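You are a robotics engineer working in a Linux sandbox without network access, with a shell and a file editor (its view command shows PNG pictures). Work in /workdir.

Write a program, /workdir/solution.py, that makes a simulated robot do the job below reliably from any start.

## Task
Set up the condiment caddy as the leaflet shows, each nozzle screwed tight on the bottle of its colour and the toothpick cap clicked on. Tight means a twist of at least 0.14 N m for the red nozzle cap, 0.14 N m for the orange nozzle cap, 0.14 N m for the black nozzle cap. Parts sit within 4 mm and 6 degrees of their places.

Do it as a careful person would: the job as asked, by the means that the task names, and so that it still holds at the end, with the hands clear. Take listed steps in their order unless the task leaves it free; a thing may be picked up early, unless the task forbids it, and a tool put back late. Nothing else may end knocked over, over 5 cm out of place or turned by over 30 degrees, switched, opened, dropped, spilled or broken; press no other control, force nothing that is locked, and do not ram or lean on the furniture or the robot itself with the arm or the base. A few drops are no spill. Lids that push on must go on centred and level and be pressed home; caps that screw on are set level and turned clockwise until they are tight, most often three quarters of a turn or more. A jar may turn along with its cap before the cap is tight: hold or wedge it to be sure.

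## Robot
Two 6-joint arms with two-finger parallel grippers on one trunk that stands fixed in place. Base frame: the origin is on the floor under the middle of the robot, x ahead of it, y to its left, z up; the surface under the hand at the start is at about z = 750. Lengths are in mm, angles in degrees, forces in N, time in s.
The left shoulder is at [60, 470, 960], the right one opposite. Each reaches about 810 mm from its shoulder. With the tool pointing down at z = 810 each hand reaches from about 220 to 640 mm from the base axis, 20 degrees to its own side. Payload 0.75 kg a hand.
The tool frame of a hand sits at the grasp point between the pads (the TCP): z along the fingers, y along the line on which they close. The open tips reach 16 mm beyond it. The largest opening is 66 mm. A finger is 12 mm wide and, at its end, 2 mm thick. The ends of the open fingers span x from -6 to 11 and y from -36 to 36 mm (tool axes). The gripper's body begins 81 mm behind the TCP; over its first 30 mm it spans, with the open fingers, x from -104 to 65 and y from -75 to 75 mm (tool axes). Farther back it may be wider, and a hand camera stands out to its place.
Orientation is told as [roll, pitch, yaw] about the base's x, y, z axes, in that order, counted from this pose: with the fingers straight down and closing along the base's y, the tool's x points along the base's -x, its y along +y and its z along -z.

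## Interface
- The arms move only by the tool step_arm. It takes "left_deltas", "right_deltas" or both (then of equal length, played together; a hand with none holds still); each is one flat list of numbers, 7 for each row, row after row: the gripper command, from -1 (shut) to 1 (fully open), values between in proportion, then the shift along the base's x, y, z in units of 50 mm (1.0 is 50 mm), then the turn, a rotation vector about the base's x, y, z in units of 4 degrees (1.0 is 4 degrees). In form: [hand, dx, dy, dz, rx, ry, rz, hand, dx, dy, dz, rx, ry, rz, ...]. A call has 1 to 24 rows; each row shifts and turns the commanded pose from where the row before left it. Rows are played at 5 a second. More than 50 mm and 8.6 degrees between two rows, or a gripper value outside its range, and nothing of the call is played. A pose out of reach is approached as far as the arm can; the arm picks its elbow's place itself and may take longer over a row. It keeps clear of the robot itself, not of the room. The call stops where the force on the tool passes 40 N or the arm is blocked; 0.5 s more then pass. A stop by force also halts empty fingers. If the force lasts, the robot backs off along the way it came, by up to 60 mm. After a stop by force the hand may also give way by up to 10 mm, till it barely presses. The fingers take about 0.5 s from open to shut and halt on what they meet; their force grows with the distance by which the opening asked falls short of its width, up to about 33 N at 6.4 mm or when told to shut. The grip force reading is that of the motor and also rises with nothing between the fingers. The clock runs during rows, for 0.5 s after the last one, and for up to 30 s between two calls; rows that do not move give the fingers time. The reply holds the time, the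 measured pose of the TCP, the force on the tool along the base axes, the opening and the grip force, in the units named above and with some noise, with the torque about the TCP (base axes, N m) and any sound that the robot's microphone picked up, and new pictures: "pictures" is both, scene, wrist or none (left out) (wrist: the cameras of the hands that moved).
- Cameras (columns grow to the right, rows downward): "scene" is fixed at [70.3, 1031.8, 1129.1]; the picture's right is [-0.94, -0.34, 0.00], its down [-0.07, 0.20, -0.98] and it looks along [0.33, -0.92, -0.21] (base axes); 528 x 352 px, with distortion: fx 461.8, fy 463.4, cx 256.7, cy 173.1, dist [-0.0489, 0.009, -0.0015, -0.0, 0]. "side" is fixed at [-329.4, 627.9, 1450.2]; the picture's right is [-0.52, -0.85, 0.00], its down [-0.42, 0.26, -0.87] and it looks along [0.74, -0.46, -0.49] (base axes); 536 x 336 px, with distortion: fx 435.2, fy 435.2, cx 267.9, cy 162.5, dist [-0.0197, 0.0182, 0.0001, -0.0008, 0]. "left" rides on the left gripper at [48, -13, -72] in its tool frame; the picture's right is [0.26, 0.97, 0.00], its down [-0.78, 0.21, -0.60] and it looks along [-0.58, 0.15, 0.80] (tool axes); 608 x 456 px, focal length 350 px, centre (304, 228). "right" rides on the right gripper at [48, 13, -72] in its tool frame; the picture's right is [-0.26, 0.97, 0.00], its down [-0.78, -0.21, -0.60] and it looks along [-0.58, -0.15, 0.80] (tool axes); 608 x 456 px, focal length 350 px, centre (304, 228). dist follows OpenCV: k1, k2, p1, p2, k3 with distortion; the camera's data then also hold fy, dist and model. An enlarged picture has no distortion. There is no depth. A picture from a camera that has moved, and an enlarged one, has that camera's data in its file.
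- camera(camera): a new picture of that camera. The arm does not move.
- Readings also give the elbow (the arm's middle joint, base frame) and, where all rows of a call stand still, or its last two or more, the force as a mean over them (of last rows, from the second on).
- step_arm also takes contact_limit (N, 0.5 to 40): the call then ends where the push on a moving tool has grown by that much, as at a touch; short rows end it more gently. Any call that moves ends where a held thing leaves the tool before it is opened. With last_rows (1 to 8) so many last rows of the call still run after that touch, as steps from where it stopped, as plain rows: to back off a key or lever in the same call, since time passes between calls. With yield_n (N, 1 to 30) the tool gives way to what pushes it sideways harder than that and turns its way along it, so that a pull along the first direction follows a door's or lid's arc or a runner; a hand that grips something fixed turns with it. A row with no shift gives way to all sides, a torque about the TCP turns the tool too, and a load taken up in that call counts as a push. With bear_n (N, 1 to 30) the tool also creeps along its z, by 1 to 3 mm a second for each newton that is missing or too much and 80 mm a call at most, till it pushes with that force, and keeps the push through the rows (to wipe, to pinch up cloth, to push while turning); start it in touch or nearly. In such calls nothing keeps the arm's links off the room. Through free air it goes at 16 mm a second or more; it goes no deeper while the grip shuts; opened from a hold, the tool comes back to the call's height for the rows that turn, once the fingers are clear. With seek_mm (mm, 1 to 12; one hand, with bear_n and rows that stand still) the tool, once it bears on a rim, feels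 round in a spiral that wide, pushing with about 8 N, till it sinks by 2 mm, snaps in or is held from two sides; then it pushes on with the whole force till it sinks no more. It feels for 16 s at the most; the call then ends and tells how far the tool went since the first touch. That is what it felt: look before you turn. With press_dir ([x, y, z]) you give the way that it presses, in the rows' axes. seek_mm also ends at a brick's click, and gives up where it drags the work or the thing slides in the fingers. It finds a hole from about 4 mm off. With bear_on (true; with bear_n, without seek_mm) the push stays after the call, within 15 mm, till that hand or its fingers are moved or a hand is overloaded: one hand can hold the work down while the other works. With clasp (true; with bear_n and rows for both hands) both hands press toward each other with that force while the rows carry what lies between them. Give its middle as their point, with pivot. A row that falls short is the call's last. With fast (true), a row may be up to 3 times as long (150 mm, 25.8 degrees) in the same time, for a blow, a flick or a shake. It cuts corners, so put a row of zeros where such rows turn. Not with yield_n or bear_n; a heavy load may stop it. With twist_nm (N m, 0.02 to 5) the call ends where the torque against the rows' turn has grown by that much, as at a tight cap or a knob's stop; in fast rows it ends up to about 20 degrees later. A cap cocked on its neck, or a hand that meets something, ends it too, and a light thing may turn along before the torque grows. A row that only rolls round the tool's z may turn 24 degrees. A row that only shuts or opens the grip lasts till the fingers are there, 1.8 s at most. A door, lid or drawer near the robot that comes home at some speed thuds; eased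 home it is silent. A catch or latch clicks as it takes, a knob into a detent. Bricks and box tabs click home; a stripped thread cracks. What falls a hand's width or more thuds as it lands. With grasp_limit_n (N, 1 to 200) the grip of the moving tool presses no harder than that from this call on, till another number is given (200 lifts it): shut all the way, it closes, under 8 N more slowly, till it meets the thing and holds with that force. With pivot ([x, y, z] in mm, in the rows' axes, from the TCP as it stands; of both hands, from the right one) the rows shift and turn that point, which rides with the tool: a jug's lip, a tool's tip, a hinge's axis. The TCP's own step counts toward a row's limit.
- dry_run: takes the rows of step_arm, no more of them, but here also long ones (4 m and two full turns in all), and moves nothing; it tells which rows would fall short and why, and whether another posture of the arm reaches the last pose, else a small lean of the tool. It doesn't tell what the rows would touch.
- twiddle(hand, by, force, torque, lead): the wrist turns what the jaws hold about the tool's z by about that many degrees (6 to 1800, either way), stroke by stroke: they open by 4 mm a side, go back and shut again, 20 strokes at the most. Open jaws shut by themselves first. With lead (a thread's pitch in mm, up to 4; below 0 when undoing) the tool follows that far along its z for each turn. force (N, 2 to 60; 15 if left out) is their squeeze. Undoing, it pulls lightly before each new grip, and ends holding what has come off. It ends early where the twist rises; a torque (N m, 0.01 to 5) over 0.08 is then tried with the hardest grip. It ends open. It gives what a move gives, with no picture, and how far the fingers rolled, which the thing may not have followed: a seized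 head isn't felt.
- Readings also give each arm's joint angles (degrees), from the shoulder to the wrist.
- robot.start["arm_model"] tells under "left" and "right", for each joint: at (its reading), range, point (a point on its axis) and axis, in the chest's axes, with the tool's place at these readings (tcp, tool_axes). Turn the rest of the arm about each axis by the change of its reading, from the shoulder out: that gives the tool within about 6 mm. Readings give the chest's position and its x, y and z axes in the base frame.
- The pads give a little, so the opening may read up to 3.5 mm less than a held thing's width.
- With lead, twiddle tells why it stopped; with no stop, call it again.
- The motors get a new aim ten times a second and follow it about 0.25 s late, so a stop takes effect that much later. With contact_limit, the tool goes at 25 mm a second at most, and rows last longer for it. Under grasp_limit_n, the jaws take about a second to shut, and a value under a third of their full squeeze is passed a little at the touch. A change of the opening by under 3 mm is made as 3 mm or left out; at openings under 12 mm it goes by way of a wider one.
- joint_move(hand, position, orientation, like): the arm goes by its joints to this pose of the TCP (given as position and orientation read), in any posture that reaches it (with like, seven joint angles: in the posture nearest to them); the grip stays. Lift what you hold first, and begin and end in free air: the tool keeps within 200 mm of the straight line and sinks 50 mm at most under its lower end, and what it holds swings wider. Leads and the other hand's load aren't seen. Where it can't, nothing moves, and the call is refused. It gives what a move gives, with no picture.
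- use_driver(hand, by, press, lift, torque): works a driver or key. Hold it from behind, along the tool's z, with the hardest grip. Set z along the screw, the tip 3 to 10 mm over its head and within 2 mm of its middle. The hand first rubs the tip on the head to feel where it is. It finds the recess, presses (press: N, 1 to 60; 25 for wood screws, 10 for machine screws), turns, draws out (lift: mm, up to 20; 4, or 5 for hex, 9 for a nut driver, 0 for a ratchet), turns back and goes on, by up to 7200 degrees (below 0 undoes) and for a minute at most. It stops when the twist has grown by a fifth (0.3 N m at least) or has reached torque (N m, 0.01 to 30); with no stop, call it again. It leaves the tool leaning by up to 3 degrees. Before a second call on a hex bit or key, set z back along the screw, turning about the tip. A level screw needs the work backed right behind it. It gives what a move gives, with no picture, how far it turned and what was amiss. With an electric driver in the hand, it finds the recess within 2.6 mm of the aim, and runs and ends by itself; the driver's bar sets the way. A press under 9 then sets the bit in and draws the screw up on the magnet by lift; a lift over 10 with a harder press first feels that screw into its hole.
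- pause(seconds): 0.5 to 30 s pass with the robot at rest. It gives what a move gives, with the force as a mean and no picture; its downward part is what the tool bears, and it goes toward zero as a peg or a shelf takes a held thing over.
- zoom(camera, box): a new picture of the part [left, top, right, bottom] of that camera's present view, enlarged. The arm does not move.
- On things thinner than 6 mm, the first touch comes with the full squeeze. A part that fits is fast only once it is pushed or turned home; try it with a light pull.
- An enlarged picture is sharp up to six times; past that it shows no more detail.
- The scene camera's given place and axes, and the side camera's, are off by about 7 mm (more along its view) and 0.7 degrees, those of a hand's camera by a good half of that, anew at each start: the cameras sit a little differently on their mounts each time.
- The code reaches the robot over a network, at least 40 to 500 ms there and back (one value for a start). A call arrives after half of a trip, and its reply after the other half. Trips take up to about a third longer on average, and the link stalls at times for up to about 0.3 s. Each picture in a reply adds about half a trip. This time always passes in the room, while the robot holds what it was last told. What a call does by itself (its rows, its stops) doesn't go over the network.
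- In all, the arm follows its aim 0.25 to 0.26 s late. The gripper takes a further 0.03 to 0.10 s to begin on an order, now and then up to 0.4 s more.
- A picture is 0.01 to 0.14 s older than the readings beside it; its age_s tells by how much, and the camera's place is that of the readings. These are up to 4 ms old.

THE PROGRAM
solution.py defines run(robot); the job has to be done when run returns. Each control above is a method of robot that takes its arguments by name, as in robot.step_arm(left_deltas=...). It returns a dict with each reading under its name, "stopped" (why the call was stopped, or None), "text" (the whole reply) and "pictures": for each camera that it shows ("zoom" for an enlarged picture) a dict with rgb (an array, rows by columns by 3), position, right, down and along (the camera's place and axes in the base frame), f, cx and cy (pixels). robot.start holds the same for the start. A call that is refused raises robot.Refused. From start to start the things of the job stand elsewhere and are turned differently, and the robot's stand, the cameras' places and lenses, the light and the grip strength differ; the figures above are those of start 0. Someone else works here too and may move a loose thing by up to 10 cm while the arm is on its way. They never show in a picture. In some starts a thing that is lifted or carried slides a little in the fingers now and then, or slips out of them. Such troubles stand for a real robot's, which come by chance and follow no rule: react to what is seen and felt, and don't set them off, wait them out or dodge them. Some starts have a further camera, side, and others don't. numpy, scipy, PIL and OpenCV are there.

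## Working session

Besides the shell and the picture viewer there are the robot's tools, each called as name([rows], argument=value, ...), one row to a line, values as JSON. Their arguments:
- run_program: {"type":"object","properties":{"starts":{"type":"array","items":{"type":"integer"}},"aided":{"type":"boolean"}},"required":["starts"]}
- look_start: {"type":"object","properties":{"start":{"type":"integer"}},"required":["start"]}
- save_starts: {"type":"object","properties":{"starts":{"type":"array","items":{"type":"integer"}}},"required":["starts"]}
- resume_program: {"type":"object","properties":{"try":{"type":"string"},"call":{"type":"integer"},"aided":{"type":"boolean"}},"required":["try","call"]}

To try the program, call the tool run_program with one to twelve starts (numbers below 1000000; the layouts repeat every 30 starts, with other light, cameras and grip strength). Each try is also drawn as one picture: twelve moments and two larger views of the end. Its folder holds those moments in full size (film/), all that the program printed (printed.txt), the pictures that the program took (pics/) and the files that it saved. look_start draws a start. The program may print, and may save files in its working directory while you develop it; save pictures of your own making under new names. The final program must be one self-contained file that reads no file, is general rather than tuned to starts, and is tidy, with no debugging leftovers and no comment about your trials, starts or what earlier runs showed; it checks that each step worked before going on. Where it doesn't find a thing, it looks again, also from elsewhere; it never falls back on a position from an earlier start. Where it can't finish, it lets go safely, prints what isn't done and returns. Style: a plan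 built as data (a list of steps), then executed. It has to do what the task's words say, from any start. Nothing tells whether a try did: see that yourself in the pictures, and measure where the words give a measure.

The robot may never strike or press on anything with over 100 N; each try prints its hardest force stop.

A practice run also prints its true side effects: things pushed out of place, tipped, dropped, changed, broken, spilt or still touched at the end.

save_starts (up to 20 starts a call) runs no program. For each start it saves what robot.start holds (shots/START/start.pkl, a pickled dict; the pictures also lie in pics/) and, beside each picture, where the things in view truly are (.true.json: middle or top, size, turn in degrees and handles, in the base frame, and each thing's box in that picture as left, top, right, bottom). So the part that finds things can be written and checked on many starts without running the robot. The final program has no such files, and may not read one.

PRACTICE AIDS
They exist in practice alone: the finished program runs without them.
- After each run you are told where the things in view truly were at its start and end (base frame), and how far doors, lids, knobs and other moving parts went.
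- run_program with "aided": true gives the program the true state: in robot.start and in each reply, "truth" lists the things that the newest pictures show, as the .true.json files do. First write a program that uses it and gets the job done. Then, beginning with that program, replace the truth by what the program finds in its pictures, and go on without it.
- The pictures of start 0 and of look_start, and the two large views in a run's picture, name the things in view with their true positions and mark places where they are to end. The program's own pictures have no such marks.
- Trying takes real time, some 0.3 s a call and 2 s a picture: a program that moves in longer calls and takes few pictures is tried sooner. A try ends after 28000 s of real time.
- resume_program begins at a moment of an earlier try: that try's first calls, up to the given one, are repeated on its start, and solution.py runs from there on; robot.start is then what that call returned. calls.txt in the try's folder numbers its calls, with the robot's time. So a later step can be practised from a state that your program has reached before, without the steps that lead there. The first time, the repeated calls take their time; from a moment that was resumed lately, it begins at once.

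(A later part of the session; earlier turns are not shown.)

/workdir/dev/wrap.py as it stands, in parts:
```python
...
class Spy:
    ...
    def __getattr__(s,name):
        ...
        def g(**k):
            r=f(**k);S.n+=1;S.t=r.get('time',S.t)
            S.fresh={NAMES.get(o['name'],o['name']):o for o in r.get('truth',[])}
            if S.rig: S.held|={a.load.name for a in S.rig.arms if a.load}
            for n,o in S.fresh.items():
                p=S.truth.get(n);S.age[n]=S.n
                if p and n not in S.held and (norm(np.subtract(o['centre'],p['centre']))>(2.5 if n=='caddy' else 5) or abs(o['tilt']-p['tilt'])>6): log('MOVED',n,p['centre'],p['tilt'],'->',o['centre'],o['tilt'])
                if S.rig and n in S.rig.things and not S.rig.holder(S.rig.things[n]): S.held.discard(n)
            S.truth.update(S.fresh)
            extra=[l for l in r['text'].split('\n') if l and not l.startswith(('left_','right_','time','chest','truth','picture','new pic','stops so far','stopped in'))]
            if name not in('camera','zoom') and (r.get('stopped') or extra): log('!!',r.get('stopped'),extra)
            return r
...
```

run_program(starts=[5,0,12,28,3,13], aided=true)

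```text
start 5: the program ran to its end; ended at 260 s after 159 calls; force stops 0; side effects: none; picture: runs/023_start5/film.png
truly, at the start (base frame, mm): condiment caddy middle [409.0, -42.0, 767.0], turned -90.0 degrees; handle board middle [606.0, 247.0, 813.0], turned -101.0 degrees; table number middle [557.0, 256.0, 793.0], turned -101.0 degrees; chilli sauce bottle middle [284.0, 409.0, 810.0], turned -161.0 degrees; tomato sauce bottle middle [282.0, 253.0, 810.0], turned -144.0 degrees; soy sauce bottle middle [414.0, 351.0, 810.0], turned -151.0 degrees; relish pot middle [326.0, -236.0, 776.0], turned -75.0 degrees; pot lid middle [461.0, -241.0, 763.0], turned 25.0 degrees; chopstick cup middle [566.0, -188.0, 795.0], turned -22.0 degrees; chopstick bundle middle [271.0, -16.0, 763.0], turned 172.0 degrees; toothpick jar middle [430.0, -370.0, 781.0], turned 12.0 degrees; tissue box middle [341.0, -383.0, 781.0], turned -40.0 degrees; red nozzle cap middle [367.0, 176.0, 762.0], turned -5.0 degrees; orange nozzle cap middle [244.0, 127.0, 762.0], turned -136.0 degrees; black nozzle cap middle [467.0, 162.0, 762.0], turned -167.0 degrees; toothpick jar cap middle [263.0, -336.0, 757.0], turned 98.0 degrees
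truly, at the end (base frame, mm): condiment caddy middle [409.0, -43.0, 767.0], turned -90.0 degrees; handle board middle [606.0, 247.0, 813.0], turned -101.0 degrees; table number middle [557.0, 256.0, 793.0], turned -101.0 degrees; chilli sauce bottle middle [366.0, 57.0, 818.0], turned 84.0 degrees; tomato sauce bottle middle [282.0, 253.0, 810.0], turned -144.0 degrees; soy sauce bottle middle [414.0, 351.0, 810.0], turned -151.0 degrees; relish pot middle [326.0, -236.0, 776.0], turned -75.0 degrees; pot lid middle [461.0, -241.0, 763.0], turned 25.0 degrees; chopstick cup middle [566.0, -188.0, 795.0], turned -22.0 degrees; chopstick bundle middle [271.0, -16.0, 763.0], turned 172.0 degrees; toothpick jar middle [365.0, -142.0, 789.0], turned 46.0 degrees; tissue box middle [341.0, -383.0, 781.0], turned -40.0 degrees; red nozzle cap middle [366.0, 57.0, 888.0], turned -137.0 degrees; orange nozzle cap middle [244.0, 127.0, 762.0], turned -136.0 degrees; black nozzle cap middle [467.0, 162.0, 762.0], turned -167.0 degrees; toothpick jar cap middle [365.0, -142.0, 819.0], turned 167.0 degrees
None
None time: 11.3
left_position: [279.6, 178.4, 1068.8]
left_orientation: [25.2, 17.8, 3.8]
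left_wrist_force: [-7.0, 8.8, -4.4]
left_wrist_torque: [-0.22, -0.16, -0.02]
left_opening: 65.9
left_grasp_force: 0.0
left_joint angles: [53.1, 22.0, 0.0, 63.2, 0.0, 125.4, 52.8]
left_elbow: [161.0, 335.9, 1216.0]
left hand out of reach, approached as far as the arm can: row 5 (row 5: joint 5 at its end (1 is at the shoulder); short by 12.0 mm and 3.0 degrees)
right_position: [325.7, -136.4, 1043.8]
right_orientation: [-0.6, 0.4, 0.3]
right_wrist_force: [-1.1, -1.5, 0.2]
right_wrist_torque: [0.14, -0.03, -0.02
jar True
jar cap True
red bottle True
red nozzle True
159 calls 260 s sim 413 s real 20 s cpu

start 0: the program ran to its end; ended at 467 s after 287 calls; force stops 0; side effects: cd sticks is still touched; picture: runs/023_start0/film.png
truly, at the start (base frame, mm): condiment caddy middle [494.0, -158.0, 767.0], turned -91.0 degrees; handle board middle [678.0, 144.0, 813.0], turned -74.0 degrees; table number middle [629.0, 131.0, 793.0], turned -74.0 degrees; chilli sauce bottle middle [446.0, 116.0, 810.0], turned 122.0 degrees; tomato sauce bottle middle [521.0, 311.0, 810.0], turned 25.0 degrees; soy sauce bottle middle [368.0, 102.0, 810.0], turned -12.0 degrees; relish pot middle [287.0, -357.0, 776.0], turned -63.0 degrees; pot lid middle [327.0, -227.0, 763.0], turned 86.0 degrees; chopstick cup middle [507.0, -337.0, 795.0], turned 16.0 degrees; chopstick bundle middle [312.0, -74.0, 763.0], turned -173.0 degrees; toothpick jar middle [440.0, -491.0, 781.0], turned 49.0 degrees; tissue box middle [396.0, -423.0, 781.0], turned 19.0 degrees; red nozzle cap middle [346.0, 182.0, 762.0], turned 97.0 degrees; orange nozzle cap middle [369.0, 243.0, 762.0], turned 152.0 degrees; black nozzle cap middle [670.0, -49.0, 762.0], turned -26.0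 degrees; toothpick jar cap middle [507.0, -522.0, 757.0], turned -179.0 degrees
truly, at the end (base frame, mm): condiment caddy middle [494.0, -158.0, 767.0], turned -91.0 degrees; handle board middle [494.0, -158.0, 813.0], turned 89.0 degrees; table number middle [494.0, -158.0, 889.0], turned -91.0 degrees; chilli sauce bottle middle [446.0, 116.0, 810.0], turned 122.0 degrees; tomato sauce bottle middle [521.0, 311.0, 810.0], turned 25.0 degrees; soy sauce bottle middle [368.0, 102.0, 810.0], turned -12.0 degrees; relish pot middle [287.0, -357.0, 776.0], turned -63.0 degrees; pot lid middle [327.0, -227.0, 763.0], turned 86.0 degrees; chopstick cup middle [540.0, -147.0, 805.0], turned 24.0 degrees; chopstick bundle middle [543.0, -158.0, 947.0], turned 177.0 degrees; toothpick jar middle [440.0, -491.0, 781.0], turned 49.0 degrees; tissue box middle [396.0, -423.0, 781.0], turned 19.0 degrees; red nozzle cap middle [346.0, 182.0, 762.0], turned 97.0 degrees; orange nozzle cap middle [369.0, 243.0, 762.0], turned 152.0 degrees; black nozzle cap middle [670.0, -49.0, 762.0], turned -26.0 degrees; toothpick jar cap middle [507.0, -522.0, 757.0], turned -179.0 degrees
cup True
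handle True
card True
the chopsticks does not go in; trying again
the chopsticks does not go in; trying again
chopsticks False
287 calls 467 s sim 784 s real 30 s cpu

start 12: the program ran to its end; ended at 282 s after 161 calls; force stops 0; side effects: none; picture: runs/023_start12/film.png
truly, at the start (base frame, mm): condiment caddy middle [497.0, -47.0, 767.0], turned 1.0 degrees; handle board middle [640.0, 284.0, 813.0], turned -88.0 degrees; table number middle [590.0, 283.0, 793.0], turned -88.0 degrees; chilli sauce bottle middle [311.0, 119.0, 810.0], turned -47.0 degrees; tomato sauce bottle middle [411.0, 382.0, 810.0], turned 132.0 degrees; soy sauce bottle middle [623.0, 97.0, 810.0], turned 135.0 degrees; relish pot middle [463.0, -402.0, 776.0], turned 170.0 degrees; pot lid middle [431.0, -183.0, 763.0], turned -15.0 degrees; chopstick cup middle [553.0, -296.0, 795.0], turned -39.0 degrees; chopstick bundle middle [309.0, -30.0, 763.0], turned -172.0 degrees; toothpick jar middle [426.0, -299.0, 781.0], turned 70.0 degrees; tissue box middle [355.0, -401.0, 781.0], turned 9.0 degrees; red nozzle cap middle [290.0, 208.0, 762.0], turned 95.0 degrees; orange nozzle cap middle [469.0, 289.0, 762.0], turned -62.0 degrees; black nozzle cap middle [425.0, 92.0, 762.0], turned 144.0 degrees; toothpick jar cap middle [299.0, -181.0, 757.0], turned 28.0 degrees
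truly, at the end (base frame, mm): condiment caddy middle [497.0, -47.0, 767.0], turned 1.0 degrees; handle board middle [497.0, -47.0, 813.0], turned 1.0 degrees; table number middle [497.0, -47.0, 889.0], turned 1.0 degrees; chilli sauce bottle middle [311.0, 119.0, 810.0], turned -47.0 degrees; tomato sauce bottle middle [411.0, 382.0, 810.0], turned 132.0 degrees; soy sauce bottle middle [623.0, 97.0, 810.0], turned 135.0 degrees; relish pot middle [463.0, -402.0, 776.0], turned 170.0 degrees; pot lid middle [431.0, -183.0, 763.0], turned -15.0 degrees; chopstick cup middle [481.0, -3.0, 803.0], turned -14.0 degrees; chopstick bundle middle [481.0, -3.0, 862.0], turned -13.0 degrees; toothpick jar middle [426.0, -299.0, 781.0], turned 70.0 degrees; tissue box middle [355.0, -401.0, 781.0], turned 9.0 degrees; red nozzle cap middle [290.0, 208.0, 762.0], turned 95.0 degrees; orange nozzle cap middle [469.0, 289.0, 762.0], turned -62.0 degrees; black nozzle cap middle [425.0, 92.0, 762.0], turned 144.0 degrees; toothpick jar cap middle [299.0, -181.0, 757.0], turned 28.0 degrees
cup True
the handle is not where it should be; trying again
handle True
card True
chopsticks True
161 calls 282 s sim 499 s real 39 s cpu

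start 28: the program ran to its end; ended at 316 s after 172 calls; force stops 0; side effects: none; picture: runs/023_start28/film.png
truly, at the start (base frame, mm): condiment caddy middle [408.0, -134.0, 767.0], turned -77.0 degrees; handle board middle [489.0, 199.0, 813.0], turned -95.0 degrees; table number middle [440.0, 203.0, 793.0], turned -95.0 degrees; chilli sauce bottle middle [267.0, 74.0, 810.0], turned 112.0 degrees; tomato sauce bottle middle [571.0, 139.0, 810.0], turned -112.0 degrees; soy sauce bottle middle [399.0, 311.0, 810.0], turned -14.0 degrees; relish pot middle [497.0, -349.0, 776.0], turned 121.0 degrees; pot lid middle [258.0, -352.0, 763.0], turned -139.0 degrees; chopstick cup middle [402.0, -516.0, 795.0], turned -73.0 degrees; chopstick bundle middle [234.0, -93.0, 763.0], turned 177.0 degrees; toothpick jar middle [262.0, -256.0, 781.0], turned 79.0 degrees; tissue box middle [269.0, -485.0, 781.0], turned -23.0 degrees; red nozzle cap middle [346.0, 85.0, 762.0], turned 97.0 degrees; orange nozzle cap middle [326.0, 174.0, 762.0], turned 29.0 degrees; black nozzle cap middle [411.0, 101.0, 762.0], turned 96.0 degrees; toothpick jar cap middle [477.0, -462.0, 757.0], turned -163.0 degrees
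truly, at the end (base frame, mm): condiment caddy middle [404.0, -137.0, 767.0], turned -76.0 degrees; handle board middle [489.0, 199.0, 813.0], turned -95.0 degrees; table number middle [440.0, 203.0, 793.0], turned -95.0 degrees; chilli sauce bottle middle [338.0, -51.0, 818.0], turned 104.0 degrees; tomato sauce bottle middle [571.0, 139.0, 810.0], turned -112.0 degrees; soy sauce bottle middle [399.0, 311.0, 810.0], turned -14.0 degrees; relish pot middle [497.0, -349.0, 776.0], turned 121.0 degrees; pot lid middle [258.0, -352.0, 763.0], turned -139.0 degrees; chopstick cup middle [402.0, -516.0, 795.0], turned -73.0 degrees; chopstick bundle middle [234.0, -93.0, 763.0], turned 177.0 degrees; toothpick jar middle [385.0, -243.0, 789.0], turned 78.0 degrees; tissue box middle [269.0, -485.0, 781.0], turned -23.0 degrees; red nozzle cap middle [338.0, -51.0, 888.0], turned -135.0 degrees; orange nozzle cap middle [326.0, 174.0, 762.0], turned 29.0 degrees; black nozzle cap middle [411.0, 101.0, 762.0], turned 96.0 degrees; toothpick jar cap middle [385.0, -243.0, 819.0], turned -102.0 degrees
jar True
jar cap True
red bottle True
the right hand was stopped at the red nozzle; trying again
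the right hand was stopped at the red nozzle; trying again
red nozzle False
172 calls 316 s sim 518 s real 25 s cpu

start 3: the program ran to its end; ended at 324 s after 193 calls; force stops 0; side effects: none; picture: runs/023_start3/film.png
truly, at the start (base frame, mm): condiment caddy middle [525.0, -104.0, 767.0], turned 98.0 degrees; handle board middle [677.0, 192.0, 813.0], turned -122.0 degrees; table number middle [635.0, 219.0, 793.0], turned -122.0 degrees; chilli sauce bottle middle [441.0, 143.0, 810.0], turned 65.0 degrees; tomato sauce bottle middle [321.0, 210.0, 810.0], turned -90.0 degrees; soy sauce bottle middle [509.0, 351.0, 810.0], turned 92.0 degrees; relish pot middle [588.0, -314.0, 776.0], turned 32.0 degrees; pot lid middle [364.0, -348.0, 763.0], turned -167.0 degrees; chopstick cup middle [463.0, -298.0, 795.0], turned 133.0 degrees; chopstick bundle middle [368.0, -153.0, 763.0], turned 178.0 degrees; toothpick jar middle [296.0, -231.0, 781.0], turned -31.0 degrees; tissue box middle [451.0, -456.0, 781.0], turned -150.0 degrees; red nozzle cap middle [396.0, 209.0, 762.0], turned -55.0 degrees; orange nozzle cap middle [387.0, -12.0, 762.0], turned 9.0 degrees; black nozzle cap middle [526.0, 140.0, 762.0], turned 139.0 degrees; toothpick jar cap middle [482.0, -372.0, 757.0], turned 152.0 degrees
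truly, at the end (base frame, mm): condiment caddy middle [516.0, -108.0, 767.0], turned 95.0 degrees; handle board middle [677.0, 192.0, 813.0], turned -122.0 degrees; table number middle [635.0, 219.0, 793.0], turned -122.0 degrees; chilli sauce bottle middle [568.0, -203.0, 818.0], turned 88.0 degrees; tomato sauce bottle middle [321.0, 210.0, 810.0], turned -90.0 degrees; soy sauce bottle middle [509.0, 351.0, 810.0], turned 92.0 degrees; relish pot middle [588.0, -314.0, 776.0], turned 32.0 degrees; pot lid middle [364.0, -348.0, 763.0], turned -167.0 degrees; chopstick cup middle [463.0, -298.0, 795.0], turned 133.0 degrees; chopstick bundle middle [368.0, -153.0, 763.0], turned 178.0 degrees; toothpick jar middle [552.0, -6.0, 789.0], turned 49.0 degrees; tissue box middle [451.0, -456.0, 781.0], turned -150.0 degrees; red nozzle cap middle [568.0, -203.0, 888.0], turned 132.0 degrees; orange nozzle cap middle [387.0, -12.0, 762.0], turned 9.0 degrees; black nozzle cap middle [526.0, 140.0, 762.0], turned 139.0 degrees; toothpick jar cap middle [552.0, -6.0, 819.0], turned 35.0 degrees
jar True
jar cap True
red bottle True
red nozzle True
193 calls 324 s sim 543 s real 28 s cpu

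start 13: the program ran to its end; ended at 419 s after 279 calls; force stops 1, the hardest at 40 N; side effects: none; picture: runs/023_start13/film.png
truly, at the start (base frame, mm): condiment caddy middle [547.0, -69.0, 767.0], turned 67.0 degrees; handle board middle [679.0, 198.0, 813.0], turned -69.0 degrees; table number middle [633.0, 180.0, 793.0], turned -69.0 degrees; chilli sauce bottle middle [516.0, 182.0, 810.0], turned 89.0 degrees; tomato sauce bottle middle [502.0, 270.0, 810.0], turned -61.0 degrees; soy sauce bottle middle [471.0, 355.0, 810.0], turned -21.0 degrees; relish pot middle [688.0, -281.0, 776.0], turned 93.0 degrees; pot lid middle [556.0, -285.0, 763.0], turned -137.0 degrees; chopstick cup middle [460.0, -416.0, 795.0], turned -15.0 degrees; chopstick bundle middle [350.0, -147.0, 763.0], turned -168.0 degrees; toothpick jar middle [680.0, -369.0, 781.0], turned 60.0 degrees; tissue box middle [373.0, -390.0, 781.0], turned -148.0 degrees; red nozzle cap middle [416.0, 227.0, 762.0], turned 159.0 degrees; orange nozzle cap middle [372.0, 25.0, 762.0], turned -89.0 degrees; black nozzle cap middle [456.0, 151.0, 762.0], turned -76.0 degrees; toothpick jar cap middle [427.0, -263.0, 757.0], turned 100.0 degrees
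truly, at the end (base frame, mm): condiment caddy middle [546.0, -67.0, 767.0], turned 65.0 degrees; handle board middle [679.0, 198.0, 813.0], turned -69.0 degrees; table number middle [633.0, 180.0, 793.0], turned -69.0 degrees; chilli sauce bottle middle [545.0, -175.0, 818.0], turned 65.0 degrees; tomato sauce bottle middle [502.0, 270.0, 810.0], turned -61.0 degrees; soy sauce bottle middle [471.0, 355.0, 810.0], turned -21.0 degrees; relish pot middle [688.0, -281.0, 776.0], turned 93.0 degrees; pot lid middle [556.0, -285.0, 763.0], turned -137.0 degrees; chopstick cup middle [460.0, -416.0, 795.0], turned -15.0 degrees; chopstick bundle middle [350.0, -147.0, 763.0], turned -168.0 degrees; toothpick jar middle [626.0, 5.0, 789.0], turned 37.0 degrees; tissue box middle [373.0, -390.0, 781.0], turned -148.0 degrees; red nozzle cap middle [545.0, -175.0, 888.0], turned 143.0 degrees; orange nozzle cap middle [369.0, 25.0, 762.0], turned -114.0 degrees; black nozzle cap middle [454.0, 150.0, 762.0], turned -101.0 degrees; toothpick jar cap middle [626.0, 5.0, 819.0], turned -6.0 degrees
jar True
the jar cap is not where it should be; trying again
the jar cap is not where it should be; trying again
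jar cap False
red bottle True
the right hand was stopped at the red nozzle; trying again
the right hand was stopped at the red nozzle; trying again
red nozzle False
279 calls 419 s sim 683 s real 36 s cpu
```

```bash
cd /workdir; cut -c1-200 runs/023_start5/log.txt | sed -n '/PLAN jar cap/,/CHECKPOINT jar cap/p;/PLAN red noz/,$p' | grep -v "settled\|v0.. red bottle"
```

```text
  24    39  PLAN jar cap 0.3 R tilt 10 z10 x0 op 58 at [ 261. -337.  750.] seat R tilt 10 z10 x0 op 52 at [ 361. -143.  814.] 1s
  25    42    !! None ["right joints allow a turn about the tool's z of: [140.0, -210.0]"]
  26    43   !! None ["right joints allow a turn about the tool's z of: [140.0, -210.0]"]
  27    43  v007 jar cap 0.96/48 d [ 0.2 -0.2  0.7] [-0. -0. -0.] err [ 0.2 -0.2  0.7]
  28    46    !! None ["right joints allow a turn about the tool's z of: [140.0, -200.0]"]
  29    47   !! None ["right joints allow a turn about the tool's z of: [140.0, -200.0]"]
  30    47  v008 jar cap 0.88/52 d [0.1 0.  0.7] [-0. -0.  0.] err [ 0.3 -0.2  0.7]
  31    48     !! None ["right joints allow a turn about the tool's z of: [140.0, -200.0]"]
  32    50    !! None ["right joints allow a turn about the tool's z of: [140.0, -200.0]"]
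  32    50  shut jar cap miss [-1.   0.2 -2.1] F [4.0, 2.0, 3.9] M [-0.12, 0.28, -0.04] op 36.5
  33    52    !! None ["right joints allow a turn about the tool's z of: [140.0, -200.0]"]
  34    52  v009 jar cap 0.93/42 d [-0.3 -0.5  0.8] [-0.1 -0.7  0. ] err [ 0.2 -0.1  0.5]
  34    52  ONWARD jar cap seat R tilt 11 z10 x0 op 52 at [ 361. -143.  814.] 0.3 0s
  35    55    !! None ["right joints allow a turn about the tool's z of: [180.0, -160.0]"]
  36    56    !! None ["right joints allow a turn about the tool's z of: [180.0, -160.0]"]
  37    56   v010 jar cap 0.92/45 d [-0.6  0.  -0.2] [-0.3  0.3  0. ] err [-0.3 -0.9  0.2]
  37    56   v010 jar 0.00/0 d [0. 0. 0.] [0. 0. 0.] err [-0.8 -0.7  0. ]
  37    56  lined [ 2.6 13.7  1.2] true off seat [-1.4  2.7 13.5] tilt 1.0 yaw 120.0
  38    58     !! None ["right joints allow a turn about the tool's z of: [180.0, -160.0]"]
  39    60     !! None ["right joints allow a turn about the tool's z of: [180.0, -160.0]"]
  39    60  lowered -2 True h -1.4 miss [0.5 0.9 0.6] F [0.6, -0.4, 4.5] M [-0.14, 0.23, -0.03] op 36.5
  40    60   v011 jar cap 0.87/45 d [ 0.1 -0.  -0.1] [ 0.2 -0.1  0. ] err [-0.3 -0.8  0.1]
  40    60   v011 jar 0.00/0 d [0. 0. 0.] [0. 0. 0.] err [-0.8 -0.7  0. ]
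  40    60  lined [ 1.  -1.4  0.3] true off seat [ 0.7  0.7 -1.5] tilt 0.0 yaw 121.0
  41    61     !! None ["right joints allow a turn about the tool's z of: [180.0, -160.0]"]
  41    61   play 25 miss [ 0.2  0.1 -0.6] F [1.2, 1.2, 9.5] M [-0.16, 0.14, -0.03] op 36.5
  42    63     !! None ["right joints allow a turn about the tool's z of: [180.0, -160.0]", 'heard: snap']
  42    63   play 25 miss [ 0.3 -0.7 -1.7] F [-1.9, -2.4, 13.7] M [0.09, -0.23, 0.06] op 36.5
  43    64     !! None ["right joints allow a turn about the tool's z of: [180.0, -160.0]"]
  43    64   play 25 miss [ 0.6 -0.4 -2.2] F [1.2, 1.6, 20.4] M [-0.3, 0.17, 0.03] op 36.5
  44    66     !! None ["right joints allow a turn about the tool's z of: [180.0, -160.0]"]
  44    66   play 25 miss [-0.1 -1.4 -6.3] F [5.2, 5.1, 21.1] M [-0.31, 0.25, -0.03] op 35.4
  45    67     !! None ["right joints allow a turn about the tool's z of: [180.0, -160.0]"]
  45    67   play 25 miss [-0.1 -1.5 -6.3] F [-0.5, 0.5, 22.6] M [-0.01, -0.01, -0.02] op 35.4
  46    68     !! None ["right joints allow a turn about the tool's z of: [180.0, -160.0]"]
  46    68   play 25 miss [-0.1 -1.5 -6.4] F [-4.3, -4.7, 25.1] M [0.09, -0.26, 0.04] op 35.4
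  46    68  pressed False miss [-0.1 -1.5 -6.4] F [-4.3, -4.7, 25.1] M [0.09, -0.26, 0.04] op 35.4
  46    68  let go miss [-0.1 -1.5 -6.4] F [-4.3, -4.7, 25.1] M [0.09, -0.26, 0.04] op 35.4
  47    69     !! None ["right joints allow a turn about the tool's z of: [180.0, -160.0]"]
  48    70    !! None ["right joints allow a turn about the tool's z of: [180.0, -160.0]"]
  49    73     !! None ["right joints allow a turn about the tool's z of: [180.0, -160.0]"]
  50    73   v012 jar 0.00/0 d [0. 0. 0.] [0. 0. 0.] err [-1.8  0.3  0. ]
  50    73   v012 jar cap 0.91/46 d [ 2.2 -0.3 -2.9] [ 1.3 -1.1 -0. ] err [ 0.3 -0.  -0.4]
  50    73  CHECK jar cap True [ 2.2 -2.9  0. ] true off seat [ 0.   0.  -2.5] tilt 0.0 yaw 122.0
  50    73  CHECKPOINT jar cap
  72   102  PLAN red nozzle 2.9 L tilt 80 z10 x0 op 54 at [344. 177. 772.] seat L tilt 80 z10 x0 op 48 at [363.  57. 872.] 1s
  73   108    !! None ["left joints allow a turn about the tool's z of: [200.0, -140.0]"]
  74   108   !! None ["left joints allow a turn about the tool's z of: [200.0, -140.0]"]
  75   108  v019 red nozzle 0.72/74 d [0.7 0.1 0.4] [-0.  -0.   0.3] err [0.7 0.1 0.4]
  76   111    !! None ["left joints allow a turn about the tool's z of: [200.0, -140.0]"]
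  77   112   !! None ["left joints allow a turn about the tool's z of: [200.0, -140.0]"]
  78   112  v020 red nozzle 0.66/117 d [ 0.1 -0.4  0.8] [-0.  -0.  -0.1] err [ 0.9 -0.2  0.8]
  79   114     !! None ["left joints allow a turn about the tool's z of: [200.0, -140.0]"]
  80   115    !! None ["left joints allow a turn about the tool's z of: [200.0, -140.0]"]
  80   115  shut red nozzle miss [-2.1  0.5 -1.4] F [11.7, -7.9, 0.4] M [0.16, 0.2, -0.15] op 32.6
  81   117    !! None ["left joints allow a turn about the tool's z of: [200.0, -140.0]"]
  82   117  v021 red nozzle 0.70/109 d [0.3 1.2 1.2] [ 0.7 -0.5  1.6] err [ 1.  -0.   0.6]
  82   117  ONWARD red nozzle seat L tilt 80 z10 x0 op 48 at [363.  57. 872.] 2.2 0s
  83   123    !! None ["left joints allow a turn about the tool's z of: [60.0, -280.0]"]
  84   124    !! None ["left joints allow a turn about the tool's z of: [50.0, -290.0]"]
  85   126    !! None ["left joints allow a turn about the tool's z of: [50.0, -290.0]"]
  86   126   v022 red nozzle 0.70/111 d [-0.3  0.7 -0.4] [0.2 0.  0. ] err [ 0.2 -0.7 -0.4]
  86   126  lined [ 3.4 20.6  1.2] true off seat [ 1.7  3.3 21. ] tilt 1.0 yaw -41.0
  87   127     !! None ["left joints allow a turn about the tool's z of: [50.0, -300.0]"]
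  88   128     !! None ["left joints allow a turn about the tool's z of: [50.0, -290.0]"]
  89   130     !! None ["left joints allow a turn about the tool's z of: [50.0, -300.0]"]
  90   131     !! None ["left joints allow a turn about the tool's z of: [50.0, -290.0]"]
  91   133     !! None ["left joints allow a turn about the tool's z of: [50.0, -300.0]"]
  92   134     !! None ["left joints allow a turn about the tool's z of: [50.0, -300.0]"]
  92   134  lowered -2 True h 0.6 miss [ 0.4 -1.2  2.5] F [-12.2, 9.5, 7.3] M [0.23, -0.05, 0.01] op 32.5
  93   134   v023 red nozzle 0.70/77 d [-0.   0.   0.1] [0.  0.1 0. ] err [ 0.7 -0.4  0.8]
  93   134  lined [0.7 0.4 0.6] true off seat [-1.9 -1.  -0. ] tilt 0.0 yaw -40.0
  93   134  let go miss [ 0.4 -1.2  2.5] F [-12.2, 9.5, 7.3] M [0.23, -0.05, 0.01] op 32.5
  94   135     !! None ["left joints allow a turn about the tool's z of: [50.0, -300.0]"]
  95   136    !! None ["left joints allow a turn about the tool's z of: [50.0, -300.0]"]
  96   138     !! None ["left joints allow a turn about the tool's z of: [50.0, -290.0]"]
  97   138   v024 red nozzle 0.65/65 d [-0.4  1.4  0.1] [-0.3 -0.1  0. ] err [0.5 0.1 0.1]
  97   138  CHECK red nozzle True [1.5 0.  0. ] true off seat [0. 0. 0.] tilt 0.0 yaw -40.0
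  97   138  STROKES red nozzle 1.3 ('left', 120, 0) 0.5s
  98   143    !! None ["left joints allow a turn about the tool's z of: [110.0, -230.0]"]
  99   143   !! None ["left joints allow a turn about the tool's z of: [110.0, -230.0]"]
 100   143   v025 red nozzle 0.41/80 d [-0.8 -0.7  0.8] [0.1 0.  0. ] err [0.2 0.1 0.8]
 100   143  cap [0.5 1.2 0.1] true off seat [0. 0. 0.] tilt 0.0 yaw -40.0
 101   146    !! None ["left joints allow a turn about the tool's z of: [110.0, -230.0]"]
 102   147   !! None ["left joints allow a turn about the tool's z of: [110.0, -230.0]"]
 103   147   v026 red nozzle 0.45/103 d [ 0.  -0.2 -0.8] [0.2 0.1 0. ] err [ 0.4 -0.5  0.4]
 103   147  cap [0.4 0.7 0.3] true off seat [0. 0. 0.] tilt 0.0 yaw -40.0
 104   149     !! None ["left joints allow a turn about the tool's z of: [110.0, -230.0]"]
 105   153    !! None ["left joints allow a turn about the tool's z of: [230.0, -110.0]"]
 106   153   v027 red nozzle 0.59/109 d [-0.4 -0.5 -0.4] [-0.3  0.4  0. ] err [ 0.  -0.3  0.3]
 106   153  cap [0.4 0.7 0.4] true off seat [0. 0. 0.] tilt 0.0 yaw -40.0
 107   155     !! None ["left joints allow a turn about the tool's z of: [230.0, -110.0]"]
 108   156     !! None ["left joints allow a turn about the tool's z of: [230.0, -110.0]"]
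 109   158     !! None ["left joints allow a turn about the tool's z of: [230.0, -110.0]"]
 110   159   !! None ["left joints allow a turn about the tool's z of: [230.0, -110.0]"]
 111   164    !! None ["left joints allow a turn about the tool's z of: [110.0, -230.0]"]
 111   164  twisted 120 M6 0.08 miss [-0.2 -0.3 -2.3] F [8.8, -11.3, -5.4] M [-0.26, -0.13, 0.07] op 32.5
 112   165   !! None ["left joints allow a turn about the tool's z of: [110.0, -230.0]"]
 113   169    !! None ["left joints allow a turn about the tool's z of: [230.0, -110.0]"]
 114   169   v028 red nozzle 0.59/111 d [-0.6 -0.3 -0.4] [-0.2  0.2 -0. ] err [ 0.5 -0.3 -0.1]
 114   169  cap [ 1.  -1.2  0.6] true off seat [ 0.  0. -1.] tilt 0.0 yaw -155.0
 115   170     !! None ["left joints allow a turn about the tool's z of: [230.0, -110.0]"]
 116   171     !! None ["left joints allow a turn about the tool's z of: [230.0, -110.0]"]
 117   173     !! None ["left joints allow a turn about the tool's z of: [230.0, -110.0]"]
 118   175   !! None ["left joints allow a turn about the tool's z of: [230.0, -110.0]"]
 119   179    !! None ["left joints allow a turn about the tool's z of: [110.0, -230.0]"]
 119   179  twisted 240 M6 0.09 miss [ 1.1  0.9 -0.8] F [11.6, -15.4, -1.5] M [0.13, 0.13, 0.1] op 31.8
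 120   180   !! None ["left joints allow a turn about the tool's z of: [110.0, -230.0]"]
 121   184    !! None ["left joints allow a turn about the tool's z of: [230.0, -110.0]"]
 122   184   v029 red nozzle 0.58/109 d [0.2 0.  0.3] [ 0.1 -0.1  0. ] err [ 0.5  0.  -0.2]
 122   184  cap [ 0.8 -2.1  0.5] true off seat [ 0.  0. -2.] tilt 0.0 yaw 88.0
 123   186     !! None ["left joints allow a turn about the tool's z of: [230.0, -110.0]"]
 124   187   !! None ["left joints allow a turn about the tool's z of: [230.0, -110.0]"]
 125   192    !! None ["left joints allow a turn about the tool's z of: [110.0, -230.0]"]
 125   192  twisted 360 M6 0.08 miss [ 0.9 -0.2 -0.4] F [8.5, -12.8, 0.1] M [0.04, 0.08, 0.08] op 33.0
 126   192   !! None ["left joints allow a turn about the tool's z of: [110.0, -230.0]"]
 127   197    !! None ["left joints allow a turn about the tool's z of: [230.0, -110.0]"]
 128   197   v030 red nozzle 0.55/110 d [ 0.2 -0.1 -0. ] [ 0.1 -0.   0. ] err [ 0.6 -0.1  0.6]
 128   197  cap [ 0.6 -3.   0.4] true off seat [ 0.  0. -4.] tilt 0.0 yaw -32.0
 129   198     !! None ["left joints allow a turn about the tool's z of: [230.0, -110.0]"]
 130   200   !! None ["left joints allow a turn about the tool's z of: [230.0, -110.0]"]
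 131   204    !! None ["left joints allow a turn about the tool's z of: [110.0, -230.0]"]
 131   204  twisted 480 M6 0.09 miss [ 1.  -0.2 -0.7] F [11.1, -16.2, -0.1] M [0.12, 0.13, 0.1] op 32.8
 132   205   !! None ["left joints allow a turn about the tool's z of: [110.0, -230.0]"]
 133   209    !! None ["left joints allow a turn about the tool's z of: [230.0, -110.0]"]
 134   209   v031 red nozzle 0.56/109 d [ 0.1 -0.  -0.4] [ 0.1 -0.   0. ] err [0.6 0.  0.3]
 134   209  cap [ 0.5 -4.2  0.4] true off seat [ 0.  0. -5.] tilt 0.0 yaw -152.0
 135   211     !! None ["left joints allow a turn about the tool's z of: [230.0, -110.0]"]
 136   212   !! None ["left joints allow a turn about the tool's z of: [230.0, -110.0]"]
 137   217    !! None ["left joints allow a turn about the tool's z of: [110.0, -230.0]"]
 137   217  twisted 600 M6 0.32 miss [3.3 3.7 0. ] F [10.2, -13.5, 0.4] M [0.21, 0.22, 0.33] op 32.3
 138   218   !! None ["left joints allow a turn about the tool's z of: [110.0, -230.0]"]
 139   222    !! None ["left joints allow a turn about the tool's z of: [230.0, -110.0]"]
 140   222   v032 red nozzle 0.57/109 d [ 0.2  0.  -0.1] [0.2 0.1 0. ] err [ 0.2 -0.1  0.4]
 140   222  cap [ 0.4 -5.1  0.4] true off seat [ 0.  0. -6.] tilt 0.0 yaw 140.0
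 141   223     !! None ["left joints allow a turn about the tool's z of: [230.0, -110.0]"]
 142   225   !! None ["left joints allow a turn about the tool's z of: [230.0, -110.0]"]
 143   229    MOVED red bottle [365.0, 58.0, 818.0] 1 -> [364.0, 52.0, 820.0] 6
 143   229    MOVED red nozzle [365.0, 58.0, 889.0] 1 -> [362.0, 44.0, 890.0] 6
 143   229    !! None ["left joints allow a turn about the tool's z of: [110.0, -230.0]"]
 143   229  twisted 720 M6 0.09 miss [5.  3.2 1.9] F [8.8, -10.1, -0.1] M [0.18, 0.24, 0.1] op 25.6
 144   230   MOVED red bottle [364.0, 52.0, 820.0] 6 -> [365.0, 57.0, 818.0] 0
 144   230   MOVED red nozzle [362.0, 44.0, 890.0] 6 -> [365.0, 57.0, 888.0] 0
 144   230   !! None ["left joints allow a turn about the tool's z of: [110.0, -230.0]"]
 145   234    !! None ["left joints allow a turn about the tool's z of: [230.0, -110.0]"]
 146   234   v033 red nozzle 0.56/111 d [0.6 0.5 0.5] [-0.  -0.1 -0. ] err [ 0.1 -0.2  0.5]
 146   234  cap [ 0.5 -5.2  0.3] true off seat [ 0.  0. -6.] tilt 0.0 yaw 140.0
 147   236     !! None ["left joints allow a turn about the tool's z of: [230.0, -110.0]"]
 148   238   !! None ["left joints allow a turn about the tool's z of: [230.0, -110.0]"]
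 149   242    !! None ["left joints allow a turn about the tool's z of: [110.0, -230.0]"]
 149   242  twisted 840 M6 0.41 miss [2.4 1.3 0.9] F [5.5, -8.3, -0.2] M [-0.14, -0.03, 0.4] op 32.6
 150   243   !! None ["left joints allow a turn about the tool's z of: [110.0, -230.0]"]
 151   247    !! None ["left joints allow a turn about the tool's z of: [230.0, -110.0]"]
 152   247   v034 red nozzle 0.56/110 d [-0.5 -0.4  0.1] [0.  0.4 0. ] err [ 0.3 -0.3  0.1]
 152   247  cap [ 0.3 -5.5  0.6] true off seat [ 0.  0. -6.] tilt 0.0 yaw 140.0
 153   249     !! None ["left joints allow a turn about the tool's z of: [230.0, -110.0]"]
 154   250   !! None ["left joints allow a turn about the tool's z of: [230.0, -110.0]"]
 155   254    !! None ["left joints allow a turn about the tool's z of: [110.0, -230.0]"]
 155   254  twisted 960 M6 0.32 miss [2.8 3.  0.3] F [8.6, -11.8, -0.3] M [0.22, 0.19, 0.33] op 32.3
 156   256   !! None ["left joints allow a turn about the tool's z of: [110.0, -230.0]"]
 156   256  let go miss [0.4 1.3 0.4] F [7.5, -10.7, -0.8] M [0.18, 0.21, 0.06] op 47.4
 157   256     !! None ["left joints allow a turn about the tool's z of: [110.0, -230.0]"]
 158   258    !! None ["left joints allow a turn about the tool's z of: [110.0, -230.0]"]
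 159   260     !! None ["left joints allow a turn about the tool's z of: [110.0, -230.0]"]
 159   260  CHECKPOINT red nozzle
```

```bash
cd /workdir; sed -i "s/'stops so far','stopped in'))/'stops so far','stopped in','left joints allow','right joints allow'))/" dev/wrap.py; for s in 28 3 13; do echo == $s; grep -v "joints allow.*\]\"\]$" runs/023_start$s/log.txt | sed 's/"[a-z]* joints allow[^"]*",//' | cut -c1-170 | sed -n '/PLAN red noz/,$p' | grep -v "settled\|  v0.. " | tr -s ' '; done
```

```text
== 28
 78 128 PLAN red nozzle 3.5 L tilt 70 z10 x0 op 54 at [352. 65. 772.] seat L tilt 70 z10 x0 op 48 at [344. -47. 872.] 1s
 86 145 shut red nozzle miss [ 1.1 -0.4 -1.5] F [-4.4, 3.6, 3.6] M [0.13, -0.12, 0.13] op 32.9
 88 147 ONWARD red nozzle seat L tilt 69 z10 x0 op 48 at [344. -47. 872.] 1.8 0s
 92 160 lined [ 6. 17.3 2.2] true off seat [ 4.3 -1.3 17. ] tilt 2.0 yaw -61.0
 100 174 lowered -2 True h 0.1 miss [-0.2 0.5 2.1] F [-0.6, 1.7, 4.2] M [0.1, 0.04, -0.2] op 32.9
 101 174 lined [0.7 0.2 0.1] true off seat [-1. 0.2 0. ] tilt 0.0 yaw -59.0
 101 174 let go miss [-0.2 0.5 2.1] F [-0.6, 1.7, 4.2] M [0.1, 0.04, -0.2] op 32.9
 105 179 CHECK red nozzle True [1.3 0. 0. ] true off seat [0. 0. 0.] tilt 0.0 yaw -59.0
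 105 179 STROKES red nozzle 1.3 ('right', 120, 0) 0.5s
 109 189 cap [0.6 0.2 0.4] true off seat [0. 0. 0.] tilt 0.0 yaw -59.0
 112 193 cap [0.6 0.3 0.3] true off seat [0. 0. 0.] tilt 0.0 yaw -59.0
 117 203 cap [0.2 0.4 0.4] true off seat [0. 0. 0.] tilt 0.0 yaw -59.0
 120 211 twisted 120 M6 0.07 miss [ 1.8 -0.6 0.2] F [7.5, 11.1, -3.8] M [-0.03, -0.22, 0.07] op 31.7
 123 216 cap [ 0.2 -1.2 0.6] true off seat [ 0. 0. -1.] tilt 0.0 yaw -173.0
 126 224 twisted 240 M6 0.08 miss [ 2.6 -0.5 2.5] F [6.3, 9.3, -2.0] M [-0.22, -0.18, 0.08] op 33.1
 129 230 cap [ 0.1 -2.4 0.7] true off seat [ 0. 0. -2.] tilt 0.0 yaw 69.0
 132 238 twisted 360 M6 0.01 miss [ 1.5 -0.7 0.3] F [8.6, 13.7, 0.3] M [-0.27, 0.22, 0.0] op 33.1
 135 243 cap [ 0.1 -3.7 0.8] true off seat [ 0. 0. -4.] tilt 0.0 yaw -52.0
 138 252 twisted 480 M6 0.06 miss [ 0.9 -0.7 1.7] F [6.2, 9.7, -0.1] M [-0.19, -0.14, 0.06] op 31.7
 141 257 cap [ 0.1 -5. 0.8] true off seat [ 0. 0. -5.] tilt 0.0 yaw -171.0
 144 266 twisted 600 M6 0.39 miss [ 2.1 -0.5 -0.2] F [7.2, 7.6, 0.2] M [0.01, -0.21, 0.39] op 31.7
 147 271 cap [ 0.1 -5.8 0.8] true off seat [ 0. 0. -6.] tilt 0.0 yaw 121.0
 150 279 MOVED red bottle [344.0, -47.0, 818.0] 0 -> [336.0, -49.0, 820.0] 8
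 150 279 MOVED red nozzle [344.0, -47.0, 888.0] 0 -> [326.0, -50.0, 890.0] 8
 150 279 RECOVER the right hand was stopped at the red nozzle
 153 284 MOVED red bottle [335.0, -50.0, 820.0] 8 -> [341.0, -48.0, 818.0] 0
 153 284 MOVED red nozzle [327.0, -55.0, 890.0] 8 -> [341.0, -48.0, 888.0] 0
 154 285 STROKES red nozzle 1.3 ('right', 120, 0) 0.4s
 157 288 cap [ 1.1 -6.6 0.4] true off seat [ 0. 0. -6.] tilt 0.0 yaw 121.0
 160 292 cap [ 1. -6.2 0.3] true off seat [ 0. 0. -6.] tilt 0.0 yaw 121.0
 163 299 cap [ 0.2 -5.5 0.6] true off seat [ 0. 0. -6.] tilt 0.0 yaw 121.0
 168 310 MOVED caddy [406.0, -135.0, 767.0] 0 -> [404.0, -137.0, 767.0] 0
 168 310 MOVED red bottle [340.0, -48.0, 818.0] 1 -> [332.0, -54.0, 820.0] 8
 168 310 MOVED red nozzle [340.0, -48.0, 888.0] 1 -> [324.0, -58.0, 890.0] 8
 168 310 RECOVER the right hand was stopped at the red nozzle
 171 314 MOVED red bottle [332.0, -52.0, 820.0] 7 -> [338.0, -51.0, 818.0] 0
 171 314 MOVED red nozzle [324.0, -54.0, 890.0] 7 -> [338.0, -51.0, 888.0] 0
 172 316 CHECKPOINT red nozzle
== 3
 79 128 PLAN red nozzle 4.2 L tilt 80 z10 x0 op 54 at [379. 227. 772.] table L tilt 80 z10 x0 op 48 at [280. 60. 759.] 2s
 92 148 shut red nozzle miss [-0.5 0. -0.4] F [11.3, -10.7, 0.3] M [0.17, 0.26, 0.08] op 32.5
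 94 149 ONWARD red nozzle table L tilt 80 z10 x0 op 48 at [280. 60. 759.] 1.5 1s
 98 160 play 25 miss [ 0.3 -0.7 3.4] F [-3.8, 5.5, 8.4] M [0.24, 0.28, -0.21] op 32.5
 98 160 let go miss [ 0.3 -0.7 3.4] F [-3.8, 5.5, 8.4] M [0.24, 0.28, -0.21] op 32.5
 102 163 PLAN red nozzle 0.3 R tilt 10 z10 x0 op 54 at [289. 62. 750.] seat R tilt 10 z10 x0 op 48 at [ 585. -191. 872.] 1s
 115 185 shut red nozzle miss [0.6 1. 0. ] F [-1.0, -2.5, 2.4] M [-0.2, 0.17, 0.0] op 32.8
 117 186 ONWARD red nozzle seat R tilt 11 z10 x0 op 48 at [ 585. -191. 872.] 0.1 0s
 120 192 lined [ 1.2 26.4 0.6] true off seat [-0.9 -0.6 26. ] tilt 1.0 yaw -137.0
 126 201 lowered -2 True h 1.1 miss [0.8 0.4 3.1] F [9.2, 4.8, 12.0] M [-0.13, 0.35, -0.01] op 32.8
 127 201 lined [0.2 1.2 0.9] true off seat [ 0.2 -0.9 0. ] tilt 1.0 yaw -136.0
 127 201 let go miss [0.8 0.4 3.1] F [9.2, 4.8, 12.0] M [-0.13, 0.35, -0.01] op 32.8
 131 206 CHECK red nozzle True [0.3 0. 0. ] true off seat [0. 0. 0.] tilt 0.0 yaw -136.0
 131 206 STROKES red nozzle 1.7 ('right', 120, 20) 0.3s
 134 210 cap [0.1 0.5 0.4] true off seat [0. 0. 0.] tilt 0.0 yaw -136.0
 137 213 cap [0.3 0.7 0.3] true off seat [0. 0. 0.] tilt 0.0 yaw -136.0
 140 219 cap [0.3 0.8 0.1] true off seat [0. 0. 0.] tilt 0.0 yaw -136.0
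 145 228 twisted 120 M6 0.08 miss [ 1.3 -1.4 6.5] F [-14.3, -8.9, 1.5] M [0.11, -0.16, 0.13] op 33.2
 148 234 cap [ 0.5 -0.2 0.1] true off seat [ 0. 0. -1.] tilt 0.0 yaw 109.0
 153 243 MOVED red bottle [582.0, -197.0, 818.0] 0 -> [583.0, -197.0, 824.0] 1
 153 243 twisted 240 M6 0.02 miss [-0.9 1. -2.4] F [-17.4, -11.1, -3.5] M [0.27, -0.12, 0.1] op 32.3
 154 244 MOVED red bottle [583.0, -197.0, 824.0] 1 -> [582.0, -197.0, 818.0] 0
 154 244 MOVED red nozzle [584.0, -197.0, 897.0] 1 -> [582.0, -197.0, 892.0] 0
 156 248 cap [ 0.6 -2. 0.3] true off seat [ 0. 0. -2.] tilt 0.0 yaw -11.0
 159 256 twisted 360 M6 -0.02 miss [-1.3 1.6 -1. ] F [-15.1, -8.9, -0.2] M [0.33, -0.2, 0.09] op 32.2
 162 261 cap [ 0.8 -2.8 0.4] true off seat [ 0. 0. -4.] tilt 0.0 yaw -130.0
 165 268 twisted 480 M6 -0.03 miss [-0.1 0.2 -0.4] F [-14.9, -11.0, 0.6] M [0.33, -0.22, 0.09] op 33.1
 168 273 cap [ 0.7 -4.1 0.3] true off seat [ 0. 0. -5.] tilt 0.0 yaw 111.0
 171 281 MOVED red bottle [583.0, -197.0, 818.0] 1 -> [578.0, -198.0, 818.0] 0
 171 281 MOVED red nozzle [584.0, -197.0, 889.0] 1 -> [578.0, -197.0, 888.0] 0
 171 281 twisted 600 M6 0.10 miss [ 3.2 -4.7 0.3] F [-4.0, -4.3, 0.4] M [-0.12, 0.15, 0.04] op 31.7
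 174 286 cap [ 0.6 -4.6 0.1] true off seat [ 0. 0. -6.] tilt 0.0 yaw 44.0
 177 294 twisted 720 M6 0.11 miss [ 4.7 -6.1 1.6] F [-13.7, -10.2, 0.4] M [0.13, -0.22, 0.18] op 31.2
 180 299 cap [ 0.6 -4.9 0. ] true off seat [ 0. 0. -6.] tilt 0.0 yaw 44.0
 183 306 MOVED caddy [520.0, -106.0, 767.0] 0 -> [516.0, -107.0, 767.0] 0
 183 306 MOVED red bottle [576.0, -199.0, 818.0] 0 -> [567.0, -200.0, 820.0] 4
 183 306 MOVED red nozzle [575.0, -199.0, 888.0] 0 -> [564.0, -196.0, 890.0] 4
 183 306 twisted 840 M6 0.05 miss [ 4.7 -7.3 2.6] F [3.0, -0.4, 4.2] M [-0.19, 0.37, -0.06] op 24.1
 184 307 MOVED red nozzle [564.0, -196.0, 890.0] 4 -> [569.0, -202.0, 888.0] 0
 186 312 cap [ 0.2 -4.1 0.5] true off seat [ 0. 0. -6.] tilt 0.0 yaw 44.0
 189 319 twisted 960 M6 0.27 miss [ 0.9 -0.5 0.7] F [-14.4, -10.9, -0.1] M [0.2, -0.21, 0.35] op 33.1
 190 320 let go miss [0.8 1.1 1.2] F [-12.5, -8.1, -1.1] M [0.09, -0.2, 0.07] op 47.1
 193 324 CHECKPOINT red nozzle
== 13
 168 240 PLAN red nozzle 5.2 L tilt 70 z10 x0 op 54 at [441. 214. 772.] table L tilt 70 z10 x0 op 48 at [332. 144. 759.] 2s
 177 254 shut red nozzle miss [ 0.2 0.9 -1.8] F [-4.5, 4.1, 5.8] M [-0.09, 0.36, -0.05] op 32.6
 179 256 ONWARD red nozzle table L tilt 70 z10 x0 op 48 at [332. 144. 759.] 1.1 1s
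 183 264 play 25 miss [ 1.4 -1.6 3.3] F [-9.1, 10.6, 6.6] M [0.02, 0.16, 0.0] op 32.6
 183 264 let go miss [ 1.4 -1.6 3.3] F [-9.1, 10.6, 6.6] M [0.02, 0.16, 0.0] op 32.6
 187 268 PLAN red nozzle 0.8 R tilt 30 z10 x0 op 54 at [339. 137. 750.] seat R tilt 30 z10 x0 op 48 at [ 555. -180. 872.] 1s
 196 282 shut red nozzle miss [0.1 0.1 0.6] F [-3.1, -5.6, 1.1] M [0.16, 0.01, -0.06] op 31.8
 198 284 ONWARD red nozzle seat R tilt 29 z10 x0 op 48 at [ 555. -180. 872.] 0.3 0s
 201 289 lined [ 2.3 27.4 0.2] true off seat [ 3.2 0.6 26. ] tilt 1.0 yaw -103.0
 205 295 lowered -2 True h 1.2 miss [ 0.4 -0.2 3.2] F [0.2, 0.3, 7.4] M [-0.29, 0.26, 0.04] op 31.8
 206 295 lined [0.6 1.1 0.4] true off seat [-0.9 0. -0. ] tilt 0.0 yaw -102.0
 206 295 let go miss [ 0.4 -0.2 3.2] F [0.2, 0.3, 7.4] M [-0.29, 0.26, 0.04] op 31.8
 210 298 CHECK red nozzle True [0.1 0. 0. ] true off seat [0. 0. 0.] tilt 0.0 yaw -102.0
 210 298 STROKES red nozzle 1.4 ('right', 120, 10) 0.2s
 213 302 cap [0.1 0.2 0.3] true off seat [0. 0. 0.] tilt 0.0 yaw -102.0
 216 305 cap [0.1 0.5 0.3] true off seat [0. 0. 0.] tilt 0.0 yaw -102.0
 221 314 cap [0.2 0.7 0.1] true off seat [0. 0. 0.] tilt 0.0 yaw -102.0
 224 321 twisted 120 M6 0.05 miss [ 0.6 -0.6 0.4] F [-14.1, -10.3, -0.4] M [0.11, -0.12, 0.08] op 32.9
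 227 327 cap [ 0.6 -0.6 0.4] true off seat [ 0. 0. -1.] tilt 0.0 yaw 143.0
 230 334 twisted 240 M6 0.04 miss [-0.2 -0.5 -0. ] F [-14.0, -10.0, -0.1] M [0.16, -0.19, 0.08] op 32.2
 233 340 cap [ 0.3 -1.9 0.4] true off seat [ 0. 0. -2.] tilt 0.0 yaw 24.0
 236 346 twisted 360 M6 0.02 miss [ 0.1 -0.9 -1. ] F [-15.1, -9.7, -1.2] M [0.19, -0.12, 0.06] op 31.8
 239 352 cap [ 0.3 -3.2 0.3] true off seat [ 0. 0. -4.] tilt 0.0 yaw -93.0
 242 358 twisted 480 M6 0.04 miss [ 0.5 -1.4 0.1] F [-15.1, -9.9, 0.3] M [0.03, -0.1, 0.05] op 32.9
 245 364 cap [ 0.1 -4.5 0.2] true off seat [ 0. 0. -5.] tilt 0.0 yaw 148.0
 248 371 twisted 600 M6 0.19 miss [-0.6 -1.1 0.9] F [-13.4, -10.3, 0.2] M [0.22, -0.22, 0.24] op 32.9
 251 377 cap [ 0.1 -5.3 0.3] true off seat [ 0. 0. -6.] tilt 0.0 yaw 77.0
 254 384 MOVED caddy [550.0, -66.0, 767.0] 0 -> [546.0, -67.0, 767.0] 0
 254 384 MOVED red bottle [552.0, -174.0, 818.0] 0 -> [540.0, -170.0, 820.0] 8
 254 384 MOVED red nozzle [552.0, -174.0, 888.0] 0 -> [533.0, -165.0, 890.0] 8
 254 384 RECOVER the right hand was stopped at the red nozzle
 257 388 MOVED red nozzle [534.0, -169.0, 890.0] 6 -> [545.0, -175.0, 888.0] 0
 257 388 STROKES red nozzle 1.4 ('right', 120, 10) 0.3s
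 260 390 cap [ 2. -9. 0.2] true off seat [ 0. 0. -6.] tilt 0.0 yaw 78.0
 263 393 cap [ 0.6 -5.4 0. ] true off seat [ 0. 0. -6.] tilt 0.0 yaw 78.0
 270 404 cap [ 0.2 -5.3 0.2] true off seat [ 0. 0. -6.] tilt 0.0 yaw 78.0
 275 414 MOVED red bottle [546.0, -175.0, 818.0] 0 -> [540.0, -172.0, 820.0] 7
 275 414 MOVED red nozzle [546.0, -175.0, 888.0] 0 -> [532.0, -168.0, 890.0] 7
 275 414 RECOVER the right hand was stopped at the red nozzle
 278 417 MOVED red bottle [540.0, -173.0, 820.0] 6 -> [545.0, -175.0, 818.0] 0
 278 417 MOVED red nozzle [533.0, -170.0, 890.0] 6 -> [545.0, -175.0, 888.0] 0
 279 419 CHECKPOINT red nozzle
```

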